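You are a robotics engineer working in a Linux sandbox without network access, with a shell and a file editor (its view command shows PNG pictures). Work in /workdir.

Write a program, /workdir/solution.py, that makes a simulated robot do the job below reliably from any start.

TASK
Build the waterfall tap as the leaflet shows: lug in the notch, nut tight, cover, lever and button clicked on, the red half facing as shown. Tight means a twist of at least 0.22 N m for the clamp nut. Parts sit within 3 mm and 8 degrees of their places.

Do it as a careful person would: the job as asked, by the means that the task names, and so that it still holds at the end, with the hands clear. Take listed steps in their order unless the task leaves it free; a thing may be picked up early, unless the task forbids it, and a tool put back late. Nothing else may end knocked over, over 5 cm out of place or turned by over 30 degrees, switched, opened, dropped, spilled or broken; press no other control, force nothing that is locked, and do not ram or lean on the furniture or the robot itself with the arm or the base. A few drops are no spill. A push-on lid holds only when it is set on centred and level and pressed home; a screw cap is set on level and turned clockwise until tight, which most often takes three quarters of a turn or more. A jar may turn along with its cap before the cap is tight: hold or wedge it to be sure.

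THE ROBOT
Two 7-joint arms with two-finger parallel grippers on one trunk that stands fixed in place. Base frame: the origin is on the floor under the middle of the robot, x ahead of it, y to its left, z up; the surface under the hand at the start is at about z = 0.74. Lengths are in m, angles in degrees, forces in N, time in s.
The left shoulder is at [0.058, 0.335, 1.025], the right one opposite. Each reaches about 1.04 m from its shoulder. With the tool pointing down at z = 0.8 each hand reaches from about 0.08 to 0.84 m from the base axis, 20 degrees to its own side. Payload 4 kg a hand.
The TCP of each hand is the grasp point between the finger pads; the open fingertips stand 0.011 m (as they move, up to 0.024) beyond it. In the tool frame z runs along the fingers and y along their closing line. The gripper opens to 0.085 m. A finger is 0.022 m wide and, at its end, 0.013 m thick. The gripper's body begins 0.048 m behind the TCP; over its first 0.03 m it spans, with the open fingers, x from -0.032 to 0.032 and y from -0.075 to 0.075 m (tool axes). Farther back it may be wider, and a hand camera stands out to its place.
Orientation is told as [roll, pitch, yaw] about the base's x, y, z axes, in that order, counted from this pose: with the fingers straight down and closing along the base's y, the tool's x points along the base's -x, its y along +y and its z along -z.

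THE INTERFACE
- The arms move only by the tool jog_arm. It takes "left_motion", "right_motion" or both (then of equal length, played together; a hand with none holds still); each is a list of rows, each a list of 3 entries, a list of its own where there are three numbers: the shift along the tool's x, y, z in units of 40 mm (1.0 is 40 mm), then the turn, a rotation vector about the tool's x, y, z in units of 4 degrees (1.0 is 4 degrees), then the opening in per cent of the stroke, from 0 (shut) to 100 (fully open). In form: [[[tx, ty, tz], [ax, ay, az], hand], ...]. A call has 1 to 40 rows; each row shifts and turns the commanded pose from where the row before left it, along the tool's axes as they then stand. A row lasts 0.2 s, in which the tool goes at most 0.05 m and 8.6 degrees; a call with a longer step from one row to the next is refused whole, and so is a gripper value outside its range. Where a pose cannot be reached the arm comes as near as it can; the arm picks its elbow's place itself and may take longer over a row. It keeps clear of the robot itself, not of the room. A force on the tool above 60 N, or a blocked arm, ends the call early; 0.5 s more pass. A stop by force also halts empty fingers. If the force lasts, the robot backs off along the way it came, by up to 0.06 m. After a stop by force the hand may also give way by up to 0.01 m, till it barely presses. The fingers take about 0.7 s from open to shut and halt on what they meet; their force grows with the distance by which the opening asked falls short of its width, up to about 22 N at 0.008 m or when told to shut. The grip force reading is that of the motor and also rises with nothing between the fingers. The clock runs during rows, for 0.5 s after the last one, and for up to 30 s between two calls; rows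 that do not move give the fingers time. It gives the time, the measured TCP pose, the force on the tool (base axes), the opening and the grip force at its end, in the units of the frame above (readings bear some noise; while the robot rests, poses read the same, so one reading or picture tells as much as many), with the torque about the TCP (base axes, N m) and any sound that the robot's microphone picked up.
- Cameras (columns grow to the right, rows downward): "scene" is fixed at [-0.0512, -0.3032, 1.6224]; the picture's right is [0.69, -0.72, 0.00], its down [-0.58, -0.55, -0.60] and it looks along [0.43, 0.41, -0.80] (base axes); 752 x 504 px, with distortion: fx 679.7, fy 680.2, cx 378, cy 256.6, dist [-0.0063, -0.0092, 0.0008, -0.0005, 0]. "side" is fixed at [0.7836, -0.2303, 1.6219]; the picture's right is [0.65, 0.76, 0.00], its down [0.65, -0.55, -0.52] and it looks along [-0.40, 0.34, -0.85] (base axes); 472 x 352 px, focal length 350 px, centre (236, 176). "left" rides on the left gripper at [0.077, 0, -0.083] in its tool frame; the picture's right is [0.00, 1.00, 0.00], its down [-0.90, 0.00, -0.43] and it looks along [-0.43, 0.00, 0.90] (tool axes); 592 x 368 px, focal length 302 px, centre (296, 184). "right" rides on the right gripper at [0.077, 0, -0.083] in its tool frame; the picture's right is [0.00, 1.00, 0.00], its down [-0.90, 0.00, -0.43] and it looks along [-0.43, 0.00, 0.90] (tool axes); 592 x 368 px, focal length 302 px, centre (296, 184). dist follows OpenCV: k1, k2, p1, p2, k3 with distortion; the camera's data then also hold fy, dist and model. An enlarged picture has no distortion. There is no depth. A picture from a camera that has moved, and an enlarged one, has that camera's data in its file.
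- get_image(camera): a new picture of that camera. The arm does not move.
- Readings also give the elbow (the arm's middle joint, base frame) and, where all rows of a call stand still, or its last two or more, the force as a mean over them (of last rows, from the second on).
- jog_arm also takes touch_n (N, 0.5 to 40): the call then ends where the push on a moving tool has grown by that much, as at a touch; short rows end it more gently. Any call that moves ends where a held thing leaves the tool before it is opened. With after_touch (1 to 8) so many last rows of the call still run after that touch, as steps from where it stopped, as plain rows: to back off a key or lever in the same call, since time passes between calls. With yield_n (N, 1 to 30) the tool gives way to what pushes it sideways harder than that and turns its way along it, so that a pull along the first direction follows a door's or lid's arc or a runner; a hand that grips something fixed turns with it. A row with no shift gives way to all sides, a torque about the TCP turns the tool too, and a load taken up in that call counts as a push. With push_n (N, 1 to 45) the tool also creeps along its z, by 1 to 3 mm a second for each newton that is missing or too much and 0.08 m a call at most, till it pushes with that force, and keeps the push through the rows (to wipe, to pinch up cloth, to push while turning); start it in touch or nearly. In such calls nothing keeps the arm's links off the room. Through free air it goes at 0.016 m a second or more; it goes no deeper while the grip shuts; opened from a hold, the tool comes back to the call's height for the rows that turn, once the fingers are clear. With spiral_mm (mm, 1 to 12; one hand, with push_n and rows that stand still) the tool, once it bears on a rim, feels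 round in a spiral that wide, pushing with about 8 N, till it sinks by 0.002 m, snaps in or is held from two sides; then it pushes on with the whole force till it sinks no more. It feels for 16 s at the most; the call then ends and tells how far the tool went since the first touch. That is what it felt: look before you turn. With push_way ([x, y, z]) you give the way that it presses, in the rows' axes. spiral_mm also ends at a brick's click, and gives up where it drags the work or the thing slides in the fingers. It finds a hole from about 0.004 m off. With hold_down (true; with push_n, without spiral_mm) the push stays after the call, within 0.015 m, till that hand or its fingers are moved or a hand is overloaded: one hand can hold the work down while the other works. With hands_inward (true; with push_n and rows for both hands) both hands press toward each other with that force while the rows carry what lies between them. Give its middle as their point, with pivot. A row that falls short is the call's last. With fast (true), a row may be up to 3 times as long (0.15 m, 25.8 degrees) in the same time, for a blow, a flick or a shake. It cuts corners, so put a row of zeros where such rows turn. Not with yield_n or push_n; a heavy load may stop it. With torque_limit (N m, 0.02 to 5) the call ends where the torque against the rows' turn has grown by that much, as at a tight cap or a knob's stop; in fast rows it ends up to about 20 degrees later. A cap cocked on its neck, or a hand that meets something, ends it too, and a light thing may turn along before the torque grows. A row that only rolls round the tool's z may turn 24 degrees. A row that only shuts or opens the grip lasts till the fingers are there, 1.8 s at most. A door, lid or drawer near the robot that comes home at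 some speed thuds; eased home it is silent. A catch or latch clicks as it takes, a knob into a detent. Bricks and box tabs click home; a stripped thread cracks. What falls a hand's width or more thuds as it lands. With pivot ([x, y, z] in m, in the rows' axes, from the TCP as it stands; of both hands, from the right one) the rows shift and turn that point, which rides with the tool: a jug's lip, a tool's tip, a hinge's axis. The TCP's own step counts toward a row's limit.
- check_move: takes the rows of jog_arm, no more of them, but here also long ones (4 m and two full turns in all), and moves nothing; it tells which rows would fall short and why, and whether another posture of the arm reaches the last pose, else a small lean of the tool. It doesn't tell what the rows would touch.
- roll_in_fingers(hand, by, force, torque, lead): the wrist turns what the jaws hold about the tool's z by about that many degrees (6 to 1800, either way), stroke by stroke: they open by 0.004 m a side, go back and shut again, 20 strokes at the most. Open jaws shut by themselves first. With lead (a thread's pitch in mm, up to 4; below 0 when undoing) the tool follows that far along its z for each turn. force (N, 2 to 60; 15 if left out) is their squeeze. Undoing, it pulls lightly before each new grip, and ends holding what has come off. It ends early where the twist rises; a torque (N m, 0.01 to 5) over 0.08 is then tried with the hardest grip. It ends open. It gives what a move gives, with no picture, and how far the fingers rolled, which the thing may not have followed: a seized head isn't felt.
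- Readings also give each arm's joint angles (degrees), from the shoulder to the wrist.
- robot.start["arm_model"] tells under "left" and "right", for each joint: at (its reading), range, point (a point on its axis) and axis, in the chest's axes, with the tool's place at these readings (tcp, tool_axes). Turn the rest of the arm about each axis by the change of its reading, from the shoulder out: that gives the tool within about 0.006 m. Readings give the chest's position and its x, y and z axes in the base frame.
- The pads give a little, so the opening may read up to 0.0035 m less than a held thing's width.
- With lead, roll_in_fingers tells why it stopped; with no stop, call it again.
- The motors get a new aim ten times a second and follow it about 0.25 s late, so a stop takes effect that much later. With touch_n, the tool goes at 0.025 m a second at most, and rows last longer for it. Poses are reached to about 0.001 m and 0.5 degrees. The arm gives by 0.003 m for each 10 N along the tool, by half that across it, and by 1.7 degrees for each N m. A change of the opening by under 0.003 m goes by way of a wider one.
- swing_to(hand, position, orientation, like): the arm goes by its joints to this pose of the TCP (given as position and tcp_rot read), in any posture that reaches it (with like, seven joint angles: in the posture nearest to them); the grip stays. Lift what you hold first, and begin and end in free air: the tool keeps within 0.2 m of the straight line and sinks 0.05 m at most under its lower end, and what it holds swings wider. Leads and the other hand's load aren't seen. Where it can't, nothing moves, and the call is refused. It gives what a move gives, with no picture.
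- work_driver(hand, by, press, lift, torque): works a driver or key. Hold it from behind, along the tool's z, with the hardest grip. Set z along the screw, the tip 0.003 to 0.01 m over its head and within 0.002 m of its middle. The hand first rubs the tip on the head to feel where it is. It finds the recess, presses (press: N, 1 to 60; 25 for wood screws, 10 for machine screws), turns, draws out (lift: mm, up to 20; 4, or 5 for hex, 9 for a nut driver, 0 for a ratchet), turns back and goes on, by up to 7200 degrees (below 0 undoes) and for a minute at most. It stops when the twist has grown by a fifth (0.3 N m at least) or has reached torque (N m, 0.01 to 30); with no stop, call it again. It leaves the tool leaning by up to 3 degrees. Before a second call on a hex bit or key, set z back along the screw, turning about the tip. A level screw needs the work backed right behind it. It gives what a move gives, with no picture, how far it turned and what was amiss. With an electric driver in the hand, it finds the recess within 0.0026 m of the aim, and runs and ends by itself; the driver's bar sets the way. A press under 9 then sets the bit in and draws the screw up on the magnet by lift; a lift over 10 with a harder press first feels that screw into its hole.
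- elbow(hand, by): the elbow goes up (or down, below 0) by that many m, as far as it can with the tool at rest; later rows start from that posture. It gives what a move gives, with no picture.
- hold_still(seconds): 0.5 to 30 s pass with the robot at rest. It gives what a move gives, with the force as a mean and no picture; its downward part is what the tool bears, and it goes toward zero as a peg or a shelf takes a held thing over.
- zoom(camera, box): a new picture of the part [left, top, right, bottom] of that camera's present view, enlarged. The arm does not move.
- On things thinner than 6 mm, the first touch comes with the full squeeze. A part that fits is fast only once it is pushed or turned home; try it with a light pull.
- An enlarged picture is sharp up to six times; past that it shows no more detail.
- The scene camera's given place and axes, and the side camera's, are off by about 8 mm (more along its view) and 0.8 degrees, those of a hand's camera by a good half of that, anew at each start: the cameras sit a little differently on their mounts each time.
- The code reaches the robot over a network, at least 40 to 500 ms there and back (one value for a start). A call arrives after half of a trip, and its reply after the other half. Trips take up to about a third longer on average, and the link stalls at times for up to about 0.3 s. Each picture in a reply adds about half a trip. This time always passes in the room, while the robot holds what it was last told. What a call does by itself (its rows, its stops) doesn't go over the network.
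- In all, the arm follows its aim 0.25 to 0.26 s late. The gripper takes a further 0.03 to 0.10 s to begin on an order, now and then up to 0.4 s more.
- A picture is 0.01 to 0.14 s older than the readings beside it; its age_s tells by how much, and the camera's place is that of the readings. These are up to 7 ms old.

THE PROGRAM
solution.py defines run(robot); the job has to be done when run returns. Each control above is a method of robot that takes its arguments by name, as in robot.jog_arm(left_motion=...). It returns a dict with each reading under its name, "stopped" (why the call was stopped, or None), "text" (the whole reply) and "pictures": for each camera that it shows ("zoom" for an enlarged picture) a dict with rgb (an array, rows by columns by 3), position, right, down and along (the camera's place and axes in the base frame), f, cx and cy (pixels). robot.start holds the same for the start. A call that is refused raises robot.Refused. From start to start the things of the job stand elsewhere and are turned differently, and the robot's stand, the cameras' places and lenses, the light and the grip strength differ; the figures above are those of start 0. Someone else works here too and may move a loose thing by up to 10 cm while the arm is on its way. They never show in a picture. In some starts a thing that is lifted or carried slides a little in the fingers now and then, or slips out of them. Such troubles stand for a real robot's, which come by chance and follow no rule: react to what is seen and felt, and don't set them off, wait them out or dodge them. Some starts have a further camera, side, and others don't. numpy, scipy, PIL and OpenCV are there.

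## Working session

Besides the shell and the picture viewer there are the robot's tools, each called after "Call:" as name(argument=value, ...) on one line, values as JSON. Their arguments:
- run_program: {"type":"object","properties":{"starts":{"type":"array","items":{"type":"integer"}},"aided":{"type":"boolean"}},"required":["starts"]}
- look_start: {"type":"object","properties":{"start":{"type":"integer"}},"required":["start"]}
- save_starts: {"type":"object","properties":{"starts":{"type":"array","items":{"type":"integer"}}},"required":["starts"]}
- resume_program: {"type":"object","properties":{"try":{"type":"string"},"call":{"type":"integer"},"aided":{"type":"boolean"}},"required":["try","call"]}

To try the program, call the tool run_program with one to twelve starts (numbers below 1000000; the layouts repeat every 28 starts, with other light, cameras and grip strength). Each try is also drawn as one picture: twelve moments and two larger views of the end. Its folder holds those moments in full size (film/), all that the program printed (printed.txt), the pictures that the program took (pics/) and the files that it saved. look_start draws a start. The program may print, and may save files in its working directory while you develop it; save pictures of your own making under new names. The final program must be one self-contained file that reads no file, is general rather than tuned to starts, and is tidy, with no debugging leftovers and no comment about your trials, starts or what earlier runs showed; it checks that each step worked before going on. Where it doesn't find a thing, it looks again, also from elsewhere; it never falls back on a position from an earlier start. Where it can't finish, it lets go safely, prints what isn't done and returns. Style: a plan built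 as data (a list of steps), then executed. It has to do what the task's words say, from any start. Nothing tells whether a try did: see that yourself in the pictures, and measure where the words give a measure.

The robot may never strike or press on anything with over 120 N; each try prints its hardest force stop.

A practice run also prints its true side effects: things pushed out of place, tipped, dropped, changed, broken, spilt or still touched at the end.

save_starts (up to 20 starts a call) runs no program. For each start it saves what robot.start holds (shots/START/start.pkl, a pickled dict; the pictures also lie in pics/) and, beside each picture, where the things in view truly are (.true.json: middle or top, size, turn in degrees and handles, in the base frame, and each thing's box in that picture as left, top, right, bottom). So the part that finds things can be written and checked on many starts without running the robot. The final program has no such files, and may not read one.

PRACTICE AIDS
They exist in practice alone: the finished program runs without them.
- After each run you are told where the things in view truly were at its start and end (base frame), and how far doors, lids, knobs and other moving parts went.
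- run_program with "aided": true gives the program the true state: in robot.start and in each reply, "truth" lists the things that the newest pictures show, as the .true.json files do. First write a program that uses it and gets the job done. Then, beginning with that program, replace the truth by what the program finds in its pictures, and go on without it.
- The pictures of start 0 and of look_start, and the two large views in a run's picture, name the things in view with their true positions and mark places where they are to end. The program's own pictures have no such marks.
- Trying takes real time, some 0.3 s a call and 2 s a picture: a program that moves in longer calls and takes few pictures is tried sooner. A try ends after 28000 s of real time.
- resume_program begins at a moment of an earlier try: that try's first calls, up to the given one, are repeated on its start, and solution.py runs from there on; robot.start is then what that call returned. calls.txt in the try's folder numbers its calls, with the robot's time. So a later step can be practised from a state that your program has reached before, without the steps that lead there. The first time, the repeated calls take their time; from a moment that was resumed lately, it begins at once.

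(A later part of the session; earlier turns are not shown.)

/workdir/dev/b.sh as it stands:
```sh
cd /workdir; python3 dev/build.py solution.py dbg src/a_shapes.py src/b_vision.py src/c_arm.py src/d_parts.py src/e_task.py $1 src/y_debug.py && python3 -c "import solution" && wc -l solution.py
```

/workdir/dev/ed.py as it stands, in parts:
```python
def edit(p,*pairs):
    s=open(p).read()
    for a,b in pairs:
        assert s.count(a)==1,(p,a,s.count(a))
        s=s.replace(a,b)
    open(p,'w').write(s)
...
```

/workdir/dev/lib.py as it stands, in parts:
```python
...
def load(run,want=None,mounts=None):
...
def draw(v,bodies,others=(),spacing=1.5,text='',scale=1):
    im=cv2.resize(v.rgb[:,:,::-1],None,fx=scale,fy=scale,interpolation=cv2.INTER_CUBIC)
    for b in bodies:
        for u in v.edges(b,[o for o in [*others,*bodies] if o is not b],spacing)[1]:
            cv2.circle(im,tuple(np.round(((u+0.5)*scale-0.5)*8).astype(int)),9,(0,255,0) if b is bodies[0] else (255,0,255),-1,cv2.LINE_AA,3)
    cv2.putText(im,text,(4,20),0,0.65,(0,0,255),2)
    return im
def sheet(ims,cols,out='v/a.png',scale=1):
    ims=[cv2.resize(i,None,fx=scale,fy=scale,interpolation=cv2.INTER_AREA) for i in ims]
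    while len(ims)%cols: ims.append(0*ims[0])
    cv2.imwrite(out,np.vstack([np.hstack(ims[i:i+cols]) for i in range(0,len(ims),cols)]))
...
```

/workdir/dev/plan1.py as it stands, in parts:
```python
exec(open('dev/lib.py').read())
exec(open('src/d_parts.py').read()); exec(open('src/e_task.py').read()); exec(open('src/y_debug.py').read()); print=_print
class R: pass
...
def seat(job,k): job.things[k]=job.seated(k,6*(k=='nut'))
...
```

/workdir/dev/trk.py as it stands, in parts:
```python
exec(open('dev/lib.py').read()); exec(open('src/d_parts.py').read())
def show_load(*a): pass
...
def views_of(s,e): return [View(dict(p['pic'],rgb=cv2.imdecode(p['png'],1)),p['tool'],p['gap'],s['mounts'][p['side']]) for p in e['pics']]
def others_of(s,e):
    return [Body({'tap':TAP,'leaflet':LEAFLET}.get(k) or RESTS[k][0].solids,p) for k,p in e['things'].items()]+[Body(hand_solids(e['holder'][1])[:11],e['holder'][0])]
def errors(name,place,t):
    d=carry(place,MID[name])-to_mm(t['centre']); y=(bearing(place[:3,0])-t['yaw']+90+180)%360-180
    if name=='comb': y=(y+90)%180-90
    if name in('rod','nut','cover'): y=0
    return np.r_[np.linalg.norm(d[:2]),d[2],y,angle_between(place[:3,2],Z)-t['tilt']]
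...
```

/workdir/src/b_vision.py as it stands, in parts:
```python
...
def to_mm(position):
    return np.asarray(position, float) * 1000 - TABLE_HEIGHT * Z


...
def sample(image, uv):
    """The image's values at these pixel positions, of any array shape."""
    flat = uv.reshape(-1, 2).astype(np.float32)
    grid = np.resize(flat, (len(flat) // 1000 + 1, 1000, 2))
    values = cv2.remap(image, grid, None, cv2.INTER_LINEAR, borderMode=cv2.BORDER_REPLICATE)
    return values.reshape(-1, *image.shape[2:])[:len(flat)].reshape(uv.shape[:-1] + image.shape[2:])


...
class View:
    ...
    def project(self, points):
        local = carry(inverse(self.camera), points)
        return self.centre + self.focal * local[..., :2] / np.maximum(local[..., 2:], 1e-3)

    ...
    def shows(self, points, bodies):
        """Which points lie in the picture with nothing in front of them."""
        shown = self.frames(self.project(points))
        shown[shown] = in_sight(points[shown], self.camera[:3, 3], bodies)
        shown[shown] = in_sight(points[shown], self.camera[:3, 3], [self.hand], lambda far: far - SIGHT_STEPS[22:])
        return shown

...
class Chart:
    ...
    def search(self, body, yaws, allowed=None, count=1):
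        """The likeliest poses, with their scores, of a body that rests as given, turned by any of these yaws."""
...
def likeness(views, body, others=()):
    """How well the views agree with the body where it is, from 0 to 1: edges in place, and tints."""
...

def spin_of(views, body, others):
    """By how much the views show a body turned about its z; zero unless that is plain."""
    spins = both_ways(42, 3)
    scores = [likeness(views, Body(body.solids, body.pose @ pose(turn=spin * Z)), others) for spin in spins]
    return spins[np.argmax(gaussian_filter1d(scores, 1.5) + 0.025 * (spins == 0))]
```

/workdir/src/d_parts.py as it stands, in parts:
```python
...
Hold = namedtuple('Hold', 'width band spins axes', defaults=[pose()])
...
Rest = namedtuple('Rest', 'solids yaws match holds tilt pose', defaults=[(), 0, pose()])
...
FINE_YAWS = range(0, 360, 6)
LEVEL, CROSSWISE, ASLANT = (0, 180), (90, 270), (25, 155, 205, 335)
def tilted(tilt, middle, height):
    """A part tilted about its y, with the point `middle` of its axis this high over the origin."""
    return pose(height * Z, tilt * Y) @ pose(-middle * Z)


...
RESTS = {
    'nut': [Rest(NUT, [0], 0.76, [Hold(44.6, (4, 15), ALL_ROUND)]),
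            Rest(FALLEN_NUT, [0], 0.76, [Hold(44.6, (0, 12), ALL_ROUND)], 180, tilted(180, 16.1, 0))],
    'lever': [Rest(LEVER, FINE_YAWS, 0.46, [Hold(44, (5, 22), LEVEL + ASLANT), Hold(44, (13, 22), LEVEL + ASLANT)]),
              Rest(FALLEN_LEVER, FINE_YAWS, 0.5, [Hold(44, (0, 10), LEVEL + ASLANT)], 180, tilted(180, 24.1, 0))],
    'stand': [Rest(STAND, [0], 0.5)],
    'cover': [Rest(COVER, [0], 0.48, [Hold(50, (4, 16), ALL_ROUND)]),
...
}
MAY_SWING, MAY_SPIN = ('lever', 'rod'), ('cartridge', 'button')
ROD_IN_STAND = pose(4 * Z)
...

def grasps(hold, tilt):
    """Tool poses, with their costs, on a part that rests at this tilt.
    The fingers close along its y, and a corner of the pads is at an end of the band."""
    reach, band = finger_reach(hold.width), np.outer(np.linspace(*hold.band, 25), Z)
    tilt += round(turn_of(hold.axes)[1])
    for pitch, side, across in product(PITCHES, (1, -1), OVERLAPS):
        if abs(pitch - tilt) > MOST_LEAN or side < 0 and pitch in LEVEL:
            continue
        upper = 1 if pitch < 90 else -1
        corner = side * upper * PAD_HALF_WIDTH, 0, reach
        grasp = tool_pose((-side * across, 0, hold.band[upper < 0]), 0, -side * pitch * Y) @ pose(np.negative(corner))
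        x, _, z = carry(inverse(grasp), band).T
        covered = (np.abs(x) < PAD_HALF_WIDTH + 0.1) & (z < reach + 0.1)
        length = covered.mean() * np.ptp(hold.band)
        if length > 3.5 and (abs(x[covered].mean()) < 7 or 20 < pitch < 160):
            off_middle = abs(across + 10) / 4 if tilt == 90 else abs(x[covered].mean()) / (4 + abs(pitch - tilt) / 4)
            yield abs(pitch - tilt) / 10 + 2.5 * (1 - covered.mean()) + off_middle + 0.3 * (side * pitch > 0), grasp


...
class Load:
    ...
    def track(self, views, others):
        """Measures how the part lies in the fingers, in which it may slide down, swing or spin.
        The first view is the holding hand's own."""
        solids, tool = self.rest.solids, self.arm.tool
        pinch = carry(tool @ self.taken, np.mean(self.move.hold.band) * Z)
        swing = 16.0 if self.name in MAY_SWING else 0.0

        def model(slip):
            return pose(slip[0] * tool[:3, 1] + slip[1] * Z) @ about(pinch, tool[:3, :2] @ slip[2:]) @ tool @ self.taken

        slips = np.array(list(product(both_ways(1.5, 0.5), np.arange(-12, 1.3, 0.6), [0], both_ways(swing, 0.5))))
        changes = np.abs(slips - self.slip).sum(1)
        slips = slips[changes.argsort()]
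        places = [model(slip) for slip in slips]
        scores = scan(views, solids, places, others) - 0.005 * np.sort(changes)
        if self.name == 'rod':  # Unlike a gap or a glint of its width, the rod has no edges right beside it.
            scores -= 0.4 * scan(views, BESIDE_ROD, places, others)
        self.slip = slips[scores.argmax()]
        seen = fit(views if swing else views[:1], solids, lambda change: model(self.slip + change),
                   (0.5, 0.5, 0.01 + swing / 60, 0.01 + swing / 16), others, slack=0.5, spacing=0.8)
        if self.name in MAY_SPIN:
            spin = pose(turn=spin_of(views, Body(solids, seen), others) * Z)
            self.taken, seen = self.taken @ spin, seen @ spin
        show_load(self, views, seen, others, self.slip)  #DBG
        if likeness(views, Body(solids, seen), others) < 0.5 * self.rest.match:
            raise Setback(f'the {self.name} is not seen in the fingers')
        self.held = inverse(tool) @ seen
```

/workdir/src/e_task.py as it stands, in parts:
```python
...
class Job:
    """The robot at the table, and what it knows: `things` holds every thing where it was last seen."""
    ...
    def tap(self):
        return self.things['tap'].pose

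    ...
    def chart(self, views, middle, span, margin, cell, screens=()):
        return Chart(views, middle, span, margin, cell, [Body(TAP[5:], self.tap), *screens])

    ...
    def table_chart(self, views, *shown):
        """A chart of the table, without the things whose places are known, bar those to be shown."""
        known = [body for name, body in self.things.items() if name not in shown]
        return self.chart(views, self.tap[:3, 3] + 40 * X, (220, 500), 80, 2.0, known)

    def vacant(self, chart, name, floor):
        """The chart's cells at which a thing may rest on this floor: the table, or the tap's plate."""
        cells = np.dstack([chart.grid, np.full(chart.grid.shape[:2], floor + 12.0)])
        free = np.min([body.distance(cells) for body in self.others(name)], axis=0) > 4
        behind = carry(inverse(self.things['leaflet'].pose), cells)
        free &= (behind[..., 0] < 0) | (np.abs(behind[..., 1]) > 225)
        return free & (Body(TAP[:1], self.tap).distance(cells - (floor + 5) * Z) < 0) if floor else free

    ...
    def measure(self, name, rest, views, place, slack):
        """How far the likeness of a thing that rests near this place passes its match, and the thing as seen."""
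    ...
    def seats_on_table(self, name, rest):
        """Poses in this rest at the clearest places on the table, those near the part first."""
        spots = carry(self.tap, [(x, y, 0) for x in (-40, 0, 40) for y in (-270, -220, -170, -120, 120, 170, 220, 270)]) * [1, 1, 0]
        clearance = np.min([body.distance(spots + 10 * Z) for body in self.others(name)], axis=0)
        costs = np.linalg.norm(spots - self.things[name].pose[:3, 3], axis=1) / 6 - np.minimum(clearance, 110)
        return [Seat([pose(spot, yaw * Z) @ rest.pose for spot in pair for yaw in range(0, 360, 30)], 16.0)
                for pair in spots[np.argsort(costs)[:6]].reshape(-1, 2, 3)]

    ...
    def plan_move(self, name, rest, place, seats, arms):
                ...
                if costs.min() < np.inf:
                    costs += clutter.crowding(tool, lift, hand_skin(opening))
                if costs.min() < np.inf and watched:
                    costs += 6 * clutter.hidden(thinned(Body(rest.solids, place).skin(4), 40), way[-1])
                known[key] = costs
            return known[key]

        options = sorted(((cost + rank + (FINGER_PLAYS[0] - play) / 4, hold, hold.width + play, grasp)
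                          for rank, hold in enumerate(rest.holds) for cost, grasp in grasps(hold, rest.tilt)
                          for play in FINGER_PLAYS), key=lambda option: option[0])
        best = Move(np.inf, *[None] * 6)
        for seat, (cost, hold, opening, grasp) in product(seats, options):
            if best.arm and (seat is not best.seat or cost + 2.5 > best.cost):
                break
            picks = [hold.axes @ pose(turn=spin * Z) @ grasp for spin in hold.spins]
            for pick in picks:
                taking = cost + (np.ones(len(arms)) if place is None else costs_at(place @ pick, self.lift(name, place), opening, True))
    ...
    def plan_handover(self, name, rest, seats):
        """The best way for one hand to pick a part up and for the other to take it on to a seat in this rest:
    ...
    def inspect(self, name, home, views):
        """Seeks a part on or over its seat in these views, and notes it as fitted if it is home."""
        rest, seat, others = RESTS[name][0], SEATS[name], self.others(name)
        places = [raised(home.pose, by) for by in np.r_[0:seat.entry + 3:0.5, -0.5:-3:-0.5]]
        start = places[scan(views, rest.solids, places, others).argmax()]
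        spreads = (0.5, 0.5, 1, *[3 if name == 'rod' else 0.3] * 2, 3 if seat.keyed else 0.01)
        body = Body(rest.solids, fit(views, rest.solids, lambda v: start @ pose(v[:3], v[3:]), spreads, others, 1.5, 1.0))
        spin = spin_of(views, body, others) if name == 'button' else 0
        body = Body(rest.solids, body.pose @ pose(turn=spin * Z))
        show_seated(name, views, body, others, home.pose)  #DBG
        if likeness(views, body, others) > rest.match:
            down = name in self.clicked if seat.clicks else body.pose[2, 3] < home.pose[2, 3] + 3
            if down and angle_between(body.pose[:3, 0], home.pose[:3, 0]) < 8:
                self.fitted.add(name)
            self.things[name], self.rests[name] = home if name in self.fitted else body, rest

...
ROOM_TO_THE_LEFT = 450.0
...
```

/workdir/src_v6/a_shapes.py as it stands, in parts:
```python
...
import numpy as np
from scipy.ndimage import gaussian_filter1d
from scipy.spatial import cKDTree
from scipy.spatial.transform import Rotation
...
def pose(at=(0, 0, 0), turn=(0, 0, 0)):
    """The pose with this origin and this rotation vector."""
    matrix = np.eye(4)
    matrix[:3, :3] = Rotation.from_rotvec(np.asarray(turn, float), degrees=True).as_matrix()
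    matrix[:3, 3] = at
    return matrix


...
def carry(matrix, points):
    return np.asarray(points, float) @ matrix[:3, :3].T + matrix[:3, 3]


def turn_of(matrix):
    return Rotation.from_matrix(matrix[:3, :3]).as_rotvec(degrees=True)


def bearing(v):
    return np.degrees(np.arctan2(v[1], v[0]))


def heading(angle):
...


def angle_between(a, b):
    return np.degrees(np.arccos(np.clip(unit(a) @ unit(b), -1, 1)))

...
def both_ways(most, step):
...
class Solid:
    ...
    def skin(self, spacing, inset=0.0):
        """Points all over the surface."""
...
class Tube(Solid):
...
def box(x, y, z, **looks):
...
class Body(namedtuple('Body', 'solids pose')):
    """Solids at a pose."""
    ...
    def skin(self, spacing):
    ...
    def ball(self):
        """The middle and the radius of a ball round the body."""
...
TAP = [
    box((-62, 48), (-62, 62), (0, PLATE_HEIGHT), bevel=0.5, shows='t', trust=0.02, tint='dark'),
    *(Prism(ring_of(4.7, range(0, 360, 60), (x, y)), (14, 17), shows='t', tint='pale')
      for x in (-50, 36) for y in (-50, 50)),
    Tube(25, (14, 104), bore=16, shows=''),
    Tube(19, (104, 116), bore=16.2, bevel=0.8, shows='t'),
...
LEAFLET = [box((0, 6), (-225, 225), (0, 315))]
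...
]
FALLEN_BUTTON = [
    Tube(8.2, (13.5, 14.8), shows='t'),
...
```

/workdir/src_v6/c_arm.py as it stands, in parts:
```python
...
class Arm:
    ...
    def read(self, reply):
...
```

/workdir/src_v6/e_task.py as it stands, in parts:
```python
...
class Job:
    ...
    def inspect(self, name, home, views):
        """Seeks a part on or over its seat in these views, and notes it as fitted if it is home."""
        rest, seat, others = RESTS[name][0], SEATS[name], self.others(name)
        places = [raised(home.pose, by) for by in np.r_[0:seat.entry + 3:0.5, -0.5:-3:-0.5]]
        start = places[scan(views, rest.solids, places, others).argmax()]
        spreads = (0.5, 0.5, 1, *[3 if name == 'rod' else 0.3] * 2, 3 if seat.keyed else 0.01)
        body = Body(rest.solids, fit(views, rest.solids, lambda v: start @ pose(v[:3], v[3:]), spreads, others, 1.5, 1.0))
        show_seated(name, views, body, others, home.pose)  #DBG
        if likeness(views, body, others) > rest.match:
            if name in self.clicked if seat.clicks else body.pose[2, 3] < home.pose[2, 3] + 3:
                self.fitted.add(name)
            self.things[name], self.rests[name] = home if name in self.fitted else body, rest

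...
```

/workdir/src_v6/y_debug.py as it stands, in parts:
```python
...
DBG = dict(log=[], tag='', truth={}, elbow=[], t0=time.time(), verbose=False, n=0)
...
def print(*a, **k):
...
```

View /workdir/runs/035_start140/film.png

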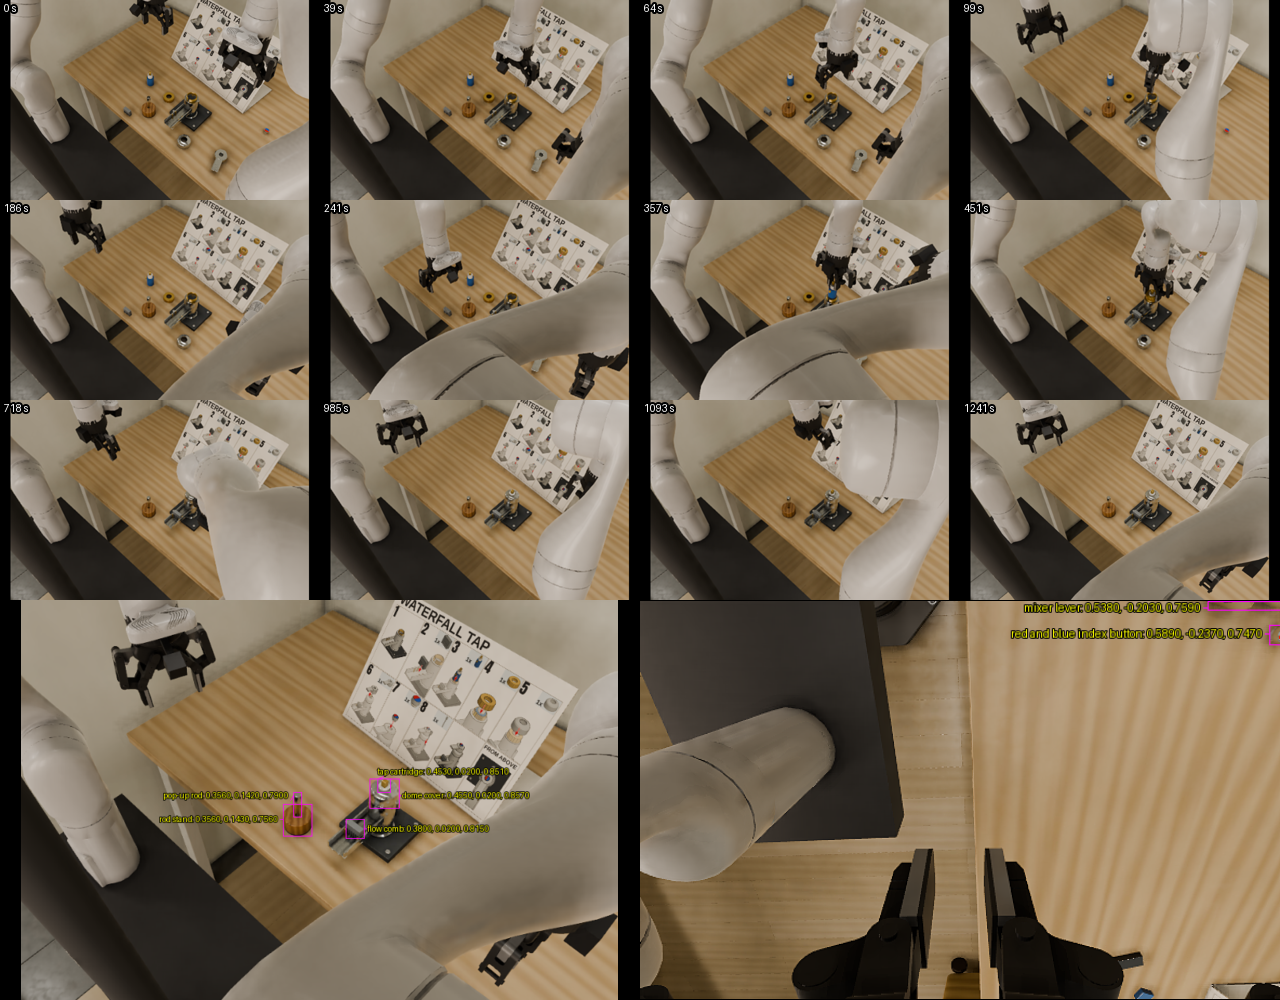

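```bash
cd /workdir; cat dev/lib.py; cat dev/show.py | head -40; python3 - <<'EOF'
import pickle,cv2,numpy as np
L=pickle.load(open('runs/035_start140/log.pkl','rb'))['log']
ims=[]
for i,l in enumerate(L):
    if l['tag']=='find lever' and l['name']=='zoom':
        t=[t for t in l['truth'] or [] if 'lever' in t['name']]
        if t and t[0]['tilt']>45 and l['bodies'] and np.linalg.norm(l['bodies'][0][1][:2,3]-[520,-200])<30 if 'bodies' in l else False:
            print(i,l['time'],t[0]); ims.append(cv2.resize(cv2.imdecode(l['png'],1)[...,::-1],(592,368)))
cv2.imwrite('/tmp/side.png',np.vstack([np.hstack(ims[i:i+2]) for i in range(0,len(ims)-1,2)]))
EOF
```

```text
import pickle,time,sys,glob,json,os
exec(''.join(open(f'/workdir/src/{n}.py').read() for n in ('a_shapes','b_vision','c_arm')))
SHORT = {'flow comb': 'comb', 'tap cartridge': 'cartridge', 'pop-up rod': 'rod', 'clamp nut': 'nut', 'dome cover': 'cover',
         'mixer lever': 'lever', 'red and blue index button': 'button', 'rod stand': 'stand', 'leaflet': 'leaflet'}
def true_place(t):
    name=SHORT[t['name']]; c = to_mm(t['centre']); yaw = t['yaw'] - 90
    back = {'lever': 22, 'cartridge': 1.5}.get(name, 0)
    return pose([*(c - back * heading(yaw))[:2], t['foot_top_z'][0] * 1000 - TABLE_HEIGHT], yaw * Z)
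def load(run,want=None,mounts=None):
    D=pickle.load(open(f'{run}/log.pkl','rb'))
    mounts=mounts or {'left':np.zeros(6),'right':np.zeros(6)}; V=[]
    truth={}
    for i,l in enumerate(D['log']):
        for t in l['truth'] or []:
            if t['name'] in SHORT: truth[SHORT[t['name']]]=t
        if want and not want(l['tag']): continue
        pic=dict(l['pic'],rgb=cv2.imdecode(l['png'],1))
        v=View(pic,l['tool'],l['gap'],mounts[l['side']]); v.tag=l['tag']; v.side=l['side']; v.rgb=pic['rgb']; v.truth=dict(truth); v.index=i; v.logged_mount=l['mount']; V.append(v)
    D['truth']=truth
    return D,V,mounts
def draw(v,bodies,others=(),spacing=1.5,text='',scale=1):
    im=cv2.resize(v.rgb[:,:,::-1],None,fx=scale,fy=scale,interpolation=cv2.INTER_CUBIC)
    for b in bodies:
        for u in v.edges(b,[o for o in [*others,*bodies] if o is not b],spacing)[1]:
            cv2.circle(im,tuple(np.round(((u+0.5)*scale-0.5)*8).astype(int)),9,(0,255,0) if b is bodies[0] else (255,0,255),-1,cv2.LINE_AA,3)
    cv2.putText(im,text,(4,20),0,0.65,(0,0,255),2)
    return im
def sheet(ims,cols,out='v/a.png',scale=1):
    ims=[cv2.resize(i,None,fx=scale,fy=scale,interpolation=cv2.INTER_AREA) for i in ims]
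    while len(ims)%cols: ims.append(0*ims[0])
    cv2.imwrite(out,np.vstack([np.hstack(ims[i:i+cols]) for i in range(0,len(ims),cols)]))
def runs(n): return sorted(glob.glob(f'runs/{n}_start*'),key=lambda r:int(r.split('start')[1]))
np.set_printoptions(precision=2,suppress=True,linewidth=200)
MODELS=dict(comb=COMB,cartridge=CARTRIDGE,nut=NUT,cover=COVER,lever=LEVER,button=BUTTON,rod=ROD,stand=STAND)
def cals():
    C=pickle.load(open('dev/cal019.pkl','rb')); C.update(pickle.load(open('dev/cal017.pkl','rb'))); return C
exec(open('dev/lib.py').read())
# show.py run pattern[,pattern] [cols] [scale] [from:to]
run=sys.argv[1] if '/' in sys.argv[1] else 'runs/'+sys.argv[1]; pats=sys.argv[2].split(',')
D,V,M=load(run,lambda t:any(p in t for p in pats)); ims=[]
if len(sys.argv)>5: V=eval(f'V[{sys.argv[5]}]')
for v in V:
    v.mount=v.logged_mount; l=D['log'][v.index]
    bs=[Body(MODELS[n],P) for n,P in l.get('bodies',[])]
    ims.append(draw(v,bs,[Body(TAP,D['things']['tap'])],2.0,f"{v.index} {v.tag} {l['time']:.0f}"))
sheet(ims,int(sys.argv[3]) if len(sys.argv)>3 else 3,scale=float(sys.argv[4]) if len(sys.argv)>4 else 0.9)
71 798.3 {'name': 'mixer lever', 'centre': [0.538, -0.203, 0.759], 'size': [0.044, 0.088, 0.024], 'yaw': 157.0, 'tilt': 90, 'foot_top_z': [0.73, 0.787]}
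72 804.4 {'name': 'mixer lever', 'centre': [0.538, -0.203, 0.759], 'size': [0.044, 0.088, 0.024], 'yaw': 157.0, 'tilt': 90, 'foot_top_z': [0.73, 0.787]}
91 986.8 {'name': 'mixer lever', 'centre': [0.538, -0.203, 0.759], 'size': [0.044, 0.088, 0.024], 'yaw': 157.0, 'tilt': 90, 'foot_top_z': [0.73, 0.787]}
92 992.9 {'name': 'mixer lever', 'centre': [0.538, -0.203, 0.759], 'size': [0.044, 0.088, 0.024], 'yaw': 157.0, 'tilt': 90, 'foot_top_z': [0.73, 0.787]}
105 1116.5 {'name': 'mixer lever', 'centre': [0.538, -0.203, 0.759], 'size': [0.044, 0.088, 0.024], 'yaw': 157.0, 'tilt': 90, 'foot_top_z': [0.73, 0.787]}
106 1122.6 {'name': 'mixer lever', 'centre': [0.538, -0.203, 0.759], 'size': [0.044, 0.088, 0.024], 'yaw': 157.0, 'tilt': 90, 'foot_top_z': [0.73, 0.787]}
```

View /tmp/side.png

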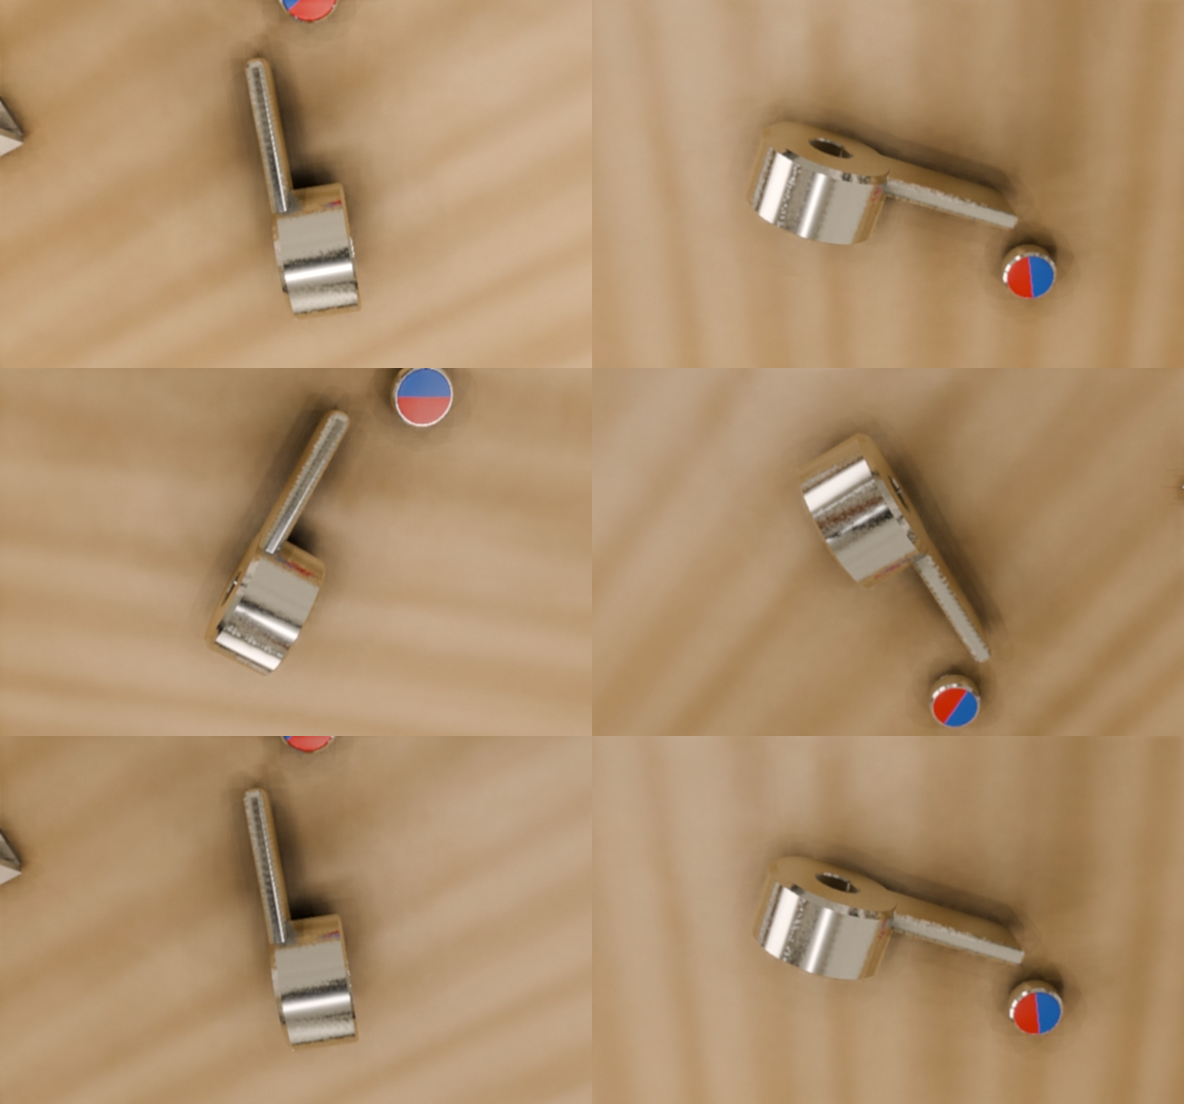

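```bash
cd /workdir; export OMP_NUM_THREADS=1 OPENBLAS_NUM_THREADS=1; cat > /tmp/e11.py <<'EOF'
exec(open('dev/ed.py').read())
s=open('src/b_vision.py').read(); s=s[:s.index('def spin_of')]+'''def button_spin(views, place, others):
    """By how much the line between red and blue shows the button turned from this pose; None if it can't be seen."""
    face = Tube(6, (0, 14.8)).skin(0.4)
    face = face[(face[:, 2] == 14.8)]
    spins, agreement = np.arange(-180, 180), []
    for view in views:
        spots = face[view.shows(carry(place, face), others)]
        colours = sample(view.tints['blue'] - view.tints['red'], view.project(carry(place, spots)))
        if min((colours > 0.5).sum(), (colours < -0.5).sum()) > len(face) / 6:
            across = np.array([heading(spin + 90) for spin in spins]) @ spots.T
            agreement.append(np.max([np.tanh(2 * (across - shift)) @ colours for shift in both_ways(2, 0.2)], axis=0))
    return spins[np.sum(agreement, axis=0).argmax()] if agreement else None
'''
open('src/b_vision.py','w').write(s)
edit('src/a_shapes.py',("from scipy.ndimage import gaussian_filter1d\n",""),
("FALLEN_BUTTON = [","""LEVER_ON_ITS_SIDE = [
    Tube(22, (0, 24.1), bore=7, bevel=1),
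    box((19, 65), (-11.5, 11.5), (17, 23.8), bevel=0.5, tint='grey'),
]
FALLEN_BUTTON = ["""))
edit('src/d_parts.py',
("""        if self.name in MAY_SPIN:
            spin = pose(turn=spin_of(views, Body(solids, seen), others) * Z)
""","""        if self.name == 'button':
            spin = pose(turn=(button_spin(views, seen, others) or 0) * Z)
"""),
("MAY_SWING, MAY_SPIN = ('lever', 'rod'), ('cartridge', 'button')","MAY_SWING = ('lever', 'rod')"),
("""180, tilted(180, 24.1, 0))],
""","""180, tilted(180, 24.1, 0)),
              *(Rest(LEVER_ON_ITS_SIDE, FINE_YAWS, 0.5, [Hold(6.8, (-6, 11), LEVEL, pose((50, 0, 20.4), -side * X))], 90,
                     pose(22 * Z, 9.4 * Y) @ pose(turn=side * X) @ pose(-12 * Z)) for side in (90, -90))],
"""),
("""def grasps(hold, tilt):
    \"\"\"Tool poses, with their costs, on a part that rests at this tilt.""","""def grasps(hold, rest):
    \"\"\"Tool poses, with their costs, on a part that rests so."""),
("    tilt += round(turn_of(hold.axes)[1])\n","    tilt = round(angle_between((rest.pose @ hold.axes)[:3, 2], Z) / 10) * 10\n"))
edit('src/e_task.py',
("grasps(hold, rest.tilt)","grasps(hold, rest)"),
("""        spin = spin_of(views, body, others) if name == 'button' else 0
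        body = Body(rest.solids, body.pose @ pose(turn=spin * Z))
""",""),
("""            down = name in self.clicked if seat.clicks else body.pose[2, 3] < home.pose[2, 3] + 3
            if down and angle_between(body.pose[:3, 0], home.pose[:3, 0]) < 8:
""","""            if name in self.clicked if seat.clicks else body.pose[2, 3] < home.pose[2, 3] + 3:
"""))
EOF
python3 /tmp/e11.py
cat > dev/spin2.py <<'EOF'
exec(open('dev/trk.py').read().split("def replay")[0])
for s in S:
    if s['name']!='button': continue
    for e in s['events'][:2]:
        if not e['truth']: continue
        V=views_of(s,e); O=others_of(s,e); t0=time.time()
        print(s['run'],round(e['time']),'err %.1f'%errors('button',e['old'],e['truth'])[2],[button_spin([v],e['old'],O) for v in V],button_spin(V,e['old'],O),button_spin(V,e['old']@pose(turn=12*Z),O),'%.1f s'%(time.time()-t0))
EOF
python3 dev/spin2.py | sed 's/np.int64//g'
```

```text
025_start14 819 err 0.8 [(-2), (-2)] -2 -14 1.8 s
025_start14 832 err 0.8 [(-2), (-2)] -2 -14 1.9 s
026_start17 714 err 0.2 [(-1), (-2)] -1 -13 1.9 s
026_start17 727 err 0.2 [(-1), None] -1 -13 1.6 s
026_start19 793 err 0.1 [(0), None] 0 -12 1.6 s
026_start19 808 err 0.1 [(0), None] 0 -12 1.6 s
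026_start20 728 err -0.0 [(1), None] 1 -11 1.6 s
026_start20 740 err -0.0 [(1), None] 1 -11 1.7 s
026_start21 1008 err 0.2 [(-1), None] -1 -13 1.6 s
026_start21 1020 err 1.2 [None, None] None None 1.6 s
026_start22 853 err 0.8 [(1), (-1)] 0 -12 1.9 s
026_start22 867 err 0.8 [(1), (0)] 0 -12 1.8 s
026_start23 1033 err -0.3 [(0), (1)] 0 -12 1.7 s
026_start23 1043 err -0.4 [(0), (1)] 1 -11 1.7 s
026_start24 742 err -0.0 [(0), None] 0 -12 1.6 s
026_start24 753 err -0.0 [(0), None] 0 -12 1.6 s
026_start25 710 err 0.0 [(0), (-1)] 0 -12 1.8 s
026_start25 722 err 0.1 [(0), (-1)] 0 -12 1.9 s
026_start27 713 err 0.0 [(0), (0)] 0 -12 1.9 s
026_start27 725 err 0.0 [(0), (-1)] 0 -13 1.8 s
028_start0 913 err 2.5 [(-3), (-3)] -3 -15 1.8 s
028_start1 845 err 0.1 [(-1), None] -1 -13 1.6 s
028_start3 897 err -0.4 [(1), None] 1 -11 1.6 s
028_start4 727 err -0.9 [(1), (1)] 1 -11 1.8 s
028_start4 738 err -0.9 [(1), (1)] 1 -11 1.8 s
028_start5 755 err 0.2 [(-2), (-4)] -2 -14 1.8 s
028_start5 768 err 0.2 [(-1), (-2)] -1 -13 1.8 s
028_start6 768 err 0.2 [(1), (0)] 1 -12 2.0 s
028_start7 1065 err 0.3 [(-1), None] -1 -13 1.6 s
028_start20 994 err 0.8 [(0), None] 0 -12 1.7 s
028_start26 904 err -0.8 [(1), (0)] 0 -11 2.0 s
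031_start114 836 err 1.2 [(-2), (-2)] -2 -13 2.0 s
031_start114 844 err 0.7 [(-1), (-1)] -1 -13 1.8 s
031_start120 896 err 0.1 [(0), None] 0 -12 1.6 s
031_start121 936 err 19.2 [(-19), (-19)] -19 -31 1.8 s
031_start121 948 err 19.2 [(-19), (-19)] -19 -31 1.9 s
031_start122 814 err 0.3 [(0), None] 0 -12 1.6 s
031_start123 759 err 0.1 [(-1), (1)] 0 -12 1.8 s
031_start124 847 err -0.9 [(0), (-1)] 0 -12 1.6 s
031_start125 853 err -0.4 [(0), (0)] 0 -12 1.8 s
031_start126 805 err -0.1 [(0), (-1)] 0 -13 1.8 s
031_start127 812 err 0.8 [(0), (-1)] 0 -12 1.7 s
031_start128 969 err 0.6 [(-1), None] -1 -13 1.6 s
031_start129 744 err -0.1 [(0), (0)] 0 -12 1.7 s
031_start129 750 err -0.1 [(0), (0)] 0 -12 1.6 s
031_start130 901 err -0.2 [(0), (2)] 1 -11 1.7 s
```

```bash
cd /workdir; cat dev/fall3.py; cat dev/plan2.py; cat dev/replay.py | head -60
```

```text
exec(open('dev/fall1.py').read().rsplit("if __name__",1)[0])
ims=[]
for r in [runs('029')[int(i)] for i in sys.argv[1].split(',')]:
    job,D,V=fjob(r); views=[v for v in V if v.tag=='survey'][-4:]; chart=job.table_chart(views)
    pts=np.dstack([chart.sheet,np.full(chart.sheet.shape[:2],6.0)]); tot=0;cnt=0
    for v,(maps,clear) in zip(views,chart.sources):
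        uv=v.project(pts).astype(np.float32); w=cv2.remap(clear,uv,None,cv2.INTER_NEAREST)[...,None]
        tot=tot+w*cv2.remap(v.rgb.astype(np.float32),uv,None,cv2.INTER_LINEAR); cnt=cnt+w
    im=(tot/np.maximum(cnt,1))[:,:,::-1].astype(np.uint8); L=chart.layer(6.0)
    g=cv2.cvtColor((L['grey']*255).astype(np.uint8),cv2.COLOR_GRAY2BGR); g[...,0]=np.maximum(g[...,0],(cnt[...,0]*30).astype(np.uint8))
    ims.append(np.vstack([np.rot90(x,1)[:,::-1] for x in (im,g)]))
sheet(ims,3,'v/a.png',1)
src=open('dev/plan1.py').read().split("if __name__")[0]; exec(src)
def one(arg):
    n,name,i=arg
    job=mkjob(n); rng=np.random.default_rng(n*7+i); order=list(SEATS)
    for k in order[:order.index(name)]: seat(job,k)
    rest=RESTS[name][i]
    while True:
        p=job.tap[:3,3]*[1,1,0]+[rng.uniform(-90,90),rng.uniform(-250,250),0]
        b=Body(rest.solids,pose(p,rng.uniform(0,360)*Z)@rest.pose)
        if min(o.distance(b.skin(4)).min() for o in job.others(name))>12: break
    job.things[name],job.rests[name]=b,rest; t0=time.time(); L=[]
    globals()['note']=lambda *a:L.append(' '.join(map(fmt,a)))
    if rest.tilt<90:
        m=job.plan_move(name,RESTS[name][0],b.pose,job.seats_on_table(name,RESTS[name][0]),job.arms)
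        return f'{n} {i} '+(f"{m.arm.side} {m.cost:.1f} leans {angle_between((b.pose@m.pick)[:3,2],-Z):.0f} {angle_between((m.goal@m.pick)[:3,2],-Z):.0f}" if m else 'None')+f' {time.time()-t0:.0f}s'
    plan=job.plan_handover(name,RESTS[name][0],job.seats_on_tap(name) if name=='rod' else job.seats_on_table(name,RESTS[name][0]))
    return f'{n} {i} {(p-job.tap[:3,3])[:2].round()} {L[-1]} {time.time()-t0:.0f}s'
if __name__=='__main__':
    from multiprocessing import Pool
    for o in Pool(2).map(one,[(int(n),k,i) for k in (sys.argv[2].split(',') if len(sys.argv)>2 else SEATS) for i in (map(int,sys.argv[3].split(',')) if len(sys.argv)>3 else range(1,len(RESTS[k]))) for n in sys.argv[1].split(',')],1): print(o)
exec(open('dev/plan1.py').read().split("if __name__")[0])
def rest_of(k,p):
    return min(RESTS[k],key=lambda r:np.abs(r.pose[2,:3]-p[2,:3]).sum())
def one(arg):
    r,name,t=arg.split(':'); D=pickle.load(open(f'runs/{r}/log.pkl','rb')); n=int(r.split('start')[1])%28
    l=[l for l in D['log'] if l['time']<=float(t)+1 and 'things' in l][-1]
    rb=R(); rb.start=pickle.load(open(f'shots/{n}/start.pkl','rb')); job=Job(rb); DBG['job']=job
    for k,p in l['things'].items():
        if k in RESTS: job.rests[k]=rest_of(k,p)
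        job.things[k]=Body({'tap':TAP,'leaflet':LEAFLET}.get(k) or job.rests[k].solids,p)
    job.arms[0].leftmost=job.tap[1,3]+ROOM_TO_THE_LEFT
    _,V,_=load(f'runs/{r}',None,D['mounts']) if 0 else (0,0,0)
    c=to_mm([x for x in l['truth'] if SHORT[x['name']]==name][0]['centre'])
    p=min((p for k,p in l['bodies'] if k==name and rest_of(k,p).tilt==90 and p[2,3]<12),key=lambda p:np.linalg.norm(Body(rest_of(name,p).solids,p).ball()[0]-c))
    rest=job.rests[name]=rest_of(name,p); b=job.things[name]=Body(rest.solids,p); L=[]
    globals()['note']=lambda *a:L.append(' '.join(map(fmt,a)))
    gaps={k:round(o.distance(b.skin(3)).min()) for k,o in job.things.items() if k!=name}
    job.plan_handover(name,RESTS[name][0],job.seats_on_tap(name) if name=='rod' else job.seats_on_table(name,RESTS[name][0]))
    return f"{arg} {(p[:2,3]-job.tap[:2,3]).round()} { {k:g for k,g in gaps.items() if g<70} } {L[-1][:60]}"
if __name__=='__main__':
    from multiprocessing import Pool
    for o in Pool(2).map(one,sys.argv[1:],1): print(o)
```

```bash
cd /workdir; cat dev/fall1.py; cat dev/plan1.py
```

```text
exec(open('dev/plan1.py').read().split("if __name__")[0])
globals()['show_measure']=lambda *a:None
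def fjob(r):
    D=pickle.load(open(f'{r}/log.pkl','rb')); D,V,_=load(r,lambda t:t.startswith(('fallen','survey')),D['mounts'])
    n=int(r.split('start')[1])%28; rb=R(); rb.start=pickle.load(open(f'shots/{n}/start.pkl','rb'))
    job=Job(rb); DBG['job']=job
    for k,s in (('tap',TAP),('leaflet',LEAFLET),('stand',STAND)): job.things[k]=Body(s,D['things'][k])
    for k in SEATS:
        t=D['truth'][k]; c=to_mm(t['centre'])
        job.things[k]=Body([Tube(dict(comb=12,cartridge=15,nut=22,cover=25,lever=15,button=9,rod=4)[k],(0,max(2*c[2],1)))],pose(c*[1,1,0]))
        if os.path.exists(f'{r}/{k}.pkl'): i,p=pickle.load(open(f'{r}/{k}.pkl','rb')); job.things[k]=Body(RESTS[k][i].solids,p); job.rests[k]=RESTS[k][i]
    return job,D,V
def close(arg):
    r,name=arg; job,D,V=fjob(r); views=[v for v in V if v.tag=='fallen '+name]; t=D['truth'][name]; c=to_mm(t['centre'])
    if not views: return f'{r[-2:]} -',[]
    chart=job.chart(views,c+[5,-5,0],24,80,0.8); found=[]
    for rest in RESTS[name][name=='rod':]:
        (_,place),=chart.search(Body(rest.solids,rest.pose),rest.yaws)
        found.append((*job.measure(name,rest,views,place,2.0),rest))
    m,b,rest=max(found,key=lambda e:e[0])
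    if m>0: pickle.dump((RESTS[name].index(rest),b.pose),open(f'{r}/{name}.pkl','wb'))
    return f"{r[-2:]} tilt {t['tilt']:3} z{c[2]:.0f}: "+' '.join(f"{x.tilt}:{m_+x.match:.2f}{'*' if x is rest and m>0 else ' '}" for m_,_,x in found)+f" {(b.ball()[0]-c).round(1)}",[draw(v,[b],text=r[-2:])[:,100:492] if name not in('rod','lever') else draw(v,[b],text=r[-2:]) for v in views[:1]]
if __name__=='__main__':
    from multiprocessing import Pool
    P=Pool(2)
    for name in sys.argv[1].split(','):
        out=P.map(close,[(r,name) for r in runs('029')],1); print(name)
        for o,_ in out: print(' ',o)
        sheet([i for _,ims in out for i in ims],5 if name not in('rod','lever') else 4,f'v/f_{name}.png',0.8 if name not in('rod','lever') else 0.6)
exec(open('dev/lib.py').read())
exec(open('src/d_parts.py').read()); exec(open('src/e_task.py').read()); exec(open('src/y_debug.py').read()); print=_print
class R: pass
TAPS=pickle.load(open('dev/taps.pkl','rb'))
def shot_truth(n):
    T={}
    for f in glob.glob(f'shots/{n}/**/*.true.json',recursive=True):
        d=json.load(open(f))
        for t in (d if isinstance(d,list) else d.get('things',[])): T[SHORT[t['name']]]=t
    return T
def mkjob(n):
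    rb=R(); rb.start=pickle.load(open(f'shots/{n}/start.pkl','rb'))
    job=Job(rb); T,t=TAPS[n]; tr=shot_truth(n); job.things['tap']=Body(TAP,T); DBG['job']=job; job.arms[0].leftmost=T[1,3]+ROOM_TO_THE_LEFT
    if any(k not in tr for k in RESTS):
        r=sorted(glob.glob(f'runs/0[12]*_start{n}/log.pkl'))[-1]
        for l in pickle.load(open(r,'rb'))['log']:
            for x in l['truth'] or []: tr.setdefault(SHORT[x['name']],x)
    job.things['leaflet']=Body(LEAFLET,pose(to_mm(t['centre'])*[1,1,0],(t['yaw']+90)*Z)@pose(-96.5*X)@pose(turn=LEAFLET_LEAN*Y))
    for k in RESTS: job.things[k]=Body(RESTS[k][0].solids,true_place(tr[k])); job.rests[k]=RESTS[k][0]
    return job
globals()['show_move']=lambda *a:None
def seat(job,k): job.things[k]=job.seated(k,6*(k=='nut'))
def one(n):
    job=mkjob(n); o=f'{n} {job.tap[:2,3].round()}'; t0=time.time()
    for k in SEATS:
        m=job.plan_move(k,job.rests[k],job.things[k].pose,job.seats_on_tap(k),job.arms)
        if m: t=job.things[k].pose@m.pick; o+=f" | {k[:3]} {m.arm.side[0]} {m.cost:.1f}{' tight' if m.opening-m.hold.width<10 else ''} p{angle_between(t[:3,2],-Z):.0f}"+(f' high{m.seat.short}' if m.seat.short else '')
        else: o+=f' | {k} NONE'
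        seat(job,k)
    return o+f' {time.time()-t0:.0f}s'
if __name__=='__main__':
    from multiprocessing import Pool
    for o in Pool(2).map(one,[int(n) for n in sys.argv[1].split(',')] if len(sys.argv)>1 else range(28),1): print(o)
```

```bash
cd /workdir; export OMP_NUM_THREADS=1 OPENBLAS_NUM_THREADS=1; cat > dev/side1.py <<'EOF'
exec(open('dev/plan1.py').read().split("if __name__")[0])
globals()['show_measure']=lambda *a:None
r='runs/035_start140'; D=pickle.load(open(f'{r}/log.pkl','rb')); D,V,_=load(r,None,D['mounts'])
rb=R(); rb.start=pickle.load(open('shots/0/start.pkl','rb')); job=Job(rb); DBG['job']=job
for k,p in D['things'].items():
    job.things[k]=Body({'tap':TAP,'leaflet':LEAFLET}.get(k) or RESTS[k][0].solids,p)
    if k in RESTS: job.rests[k]=RESTS[k][0]
job.arms[0].leftmost=job.tap[1,3]+ROOM_TO_THE_LEFT
c=to_mm(D['truth']['lever']['centre']); ims=[]
for i in (71,91,105):
    sv=[v for v in V[:i] if v.tag=='survey'][-4:]; chart=job.table_chart(sv); vac=job.vacant(chart,'lever',0)
    print('survey',[[(round(float(s),2),round(np.linalg.norm(Body(x.solids,p).ball()[0]-c))) for s,p in chart.search(Body(x.solids,x.pose),x.yaws,vac,2)] for x in RESTS['lever']])
    views=V[i:i+2]; chart=job.chart(views,c+[5,-5,0],24,80,0.8); found=[]
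    for rest in RESTS['lever']:
        (_,place),=chart.search(Body(rest.solids,rest.pose),rest.yaws)
        found.append((*job.measure('lever',rest,views,place,2.0),rest))
    m,b,rest=max(found,key=lambda e:e[0]+e[2].match)
    print([round(m+x.match,2) for m,_,x in found],carry(b.pose,(22,0,12))-c,bearing(b.pose[:3,0]),[likeness([v],b) for v in views]); ims+=[draw(v,[b]) for v in views]
sheet(ims,2)
job.things['lever'],job.rests['lever']=b,rest; t0=time.time()
job.plan_handover('lever',RESTS['lever'][0],job.seats_on_table('lever',RESTS['lever'][0])); print(time.time()-t0, open('trace.txt').read()[-300:] if os.path.exists('trace.txt') else '')
EOF
python3 dev/side1.py
```

```text
survey [[(0.12, 8), (0.09, 375)], [(0.11, 8), (0.06, 396)], [(0.12, 407), (0.12, 293)], [(0.14, 10), (0.1, 12)]]
[np.float64(0.21), np.float64(0.18), np.float64(0.14), np.float64(0.4)] [-0.7 -0.7 -0.6] -23.52482937180055 [0.4522325763933625, 0.3527749849810503]
survey [[(0.11, 491), (0.1, 500)], [(0.09, 8), (0.09, 494)], [(0.17, 612), (0.16, 475)], [(0.21, 629), (0.2, 497)]]
[np.float64(0.18), np.float64(0.16), np.float64(0.26), np.float64(0.39)] [-0.8 -0.7 -0.6] -23.610910092237926 [0.39810074366027354, 0.38302850698857205]
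survey [[(0.09, 8), (0.06, 414)], [(0.09, 12), (0.08, 9)], [(0.16, 20), (0.11, 45)], [(0.17, 10), (0.09, 23)]]
[np.float64(0.2), np.float64(0.19), np.float64(0.14), np.float64(0.39)] [-0.9 -0.6 -0.6] -23.459998169446465 [0.4554867330524805, 0.3466280443296813]
[0] handover lever 60 cost 8.29 giver right room 11.48 postures [  0.  24.   0.  94. -49.  70.   9.] [ 27.  24.   0.  95. -53.  51.  17.] leans [45, 45]
7.488035678863525 
```

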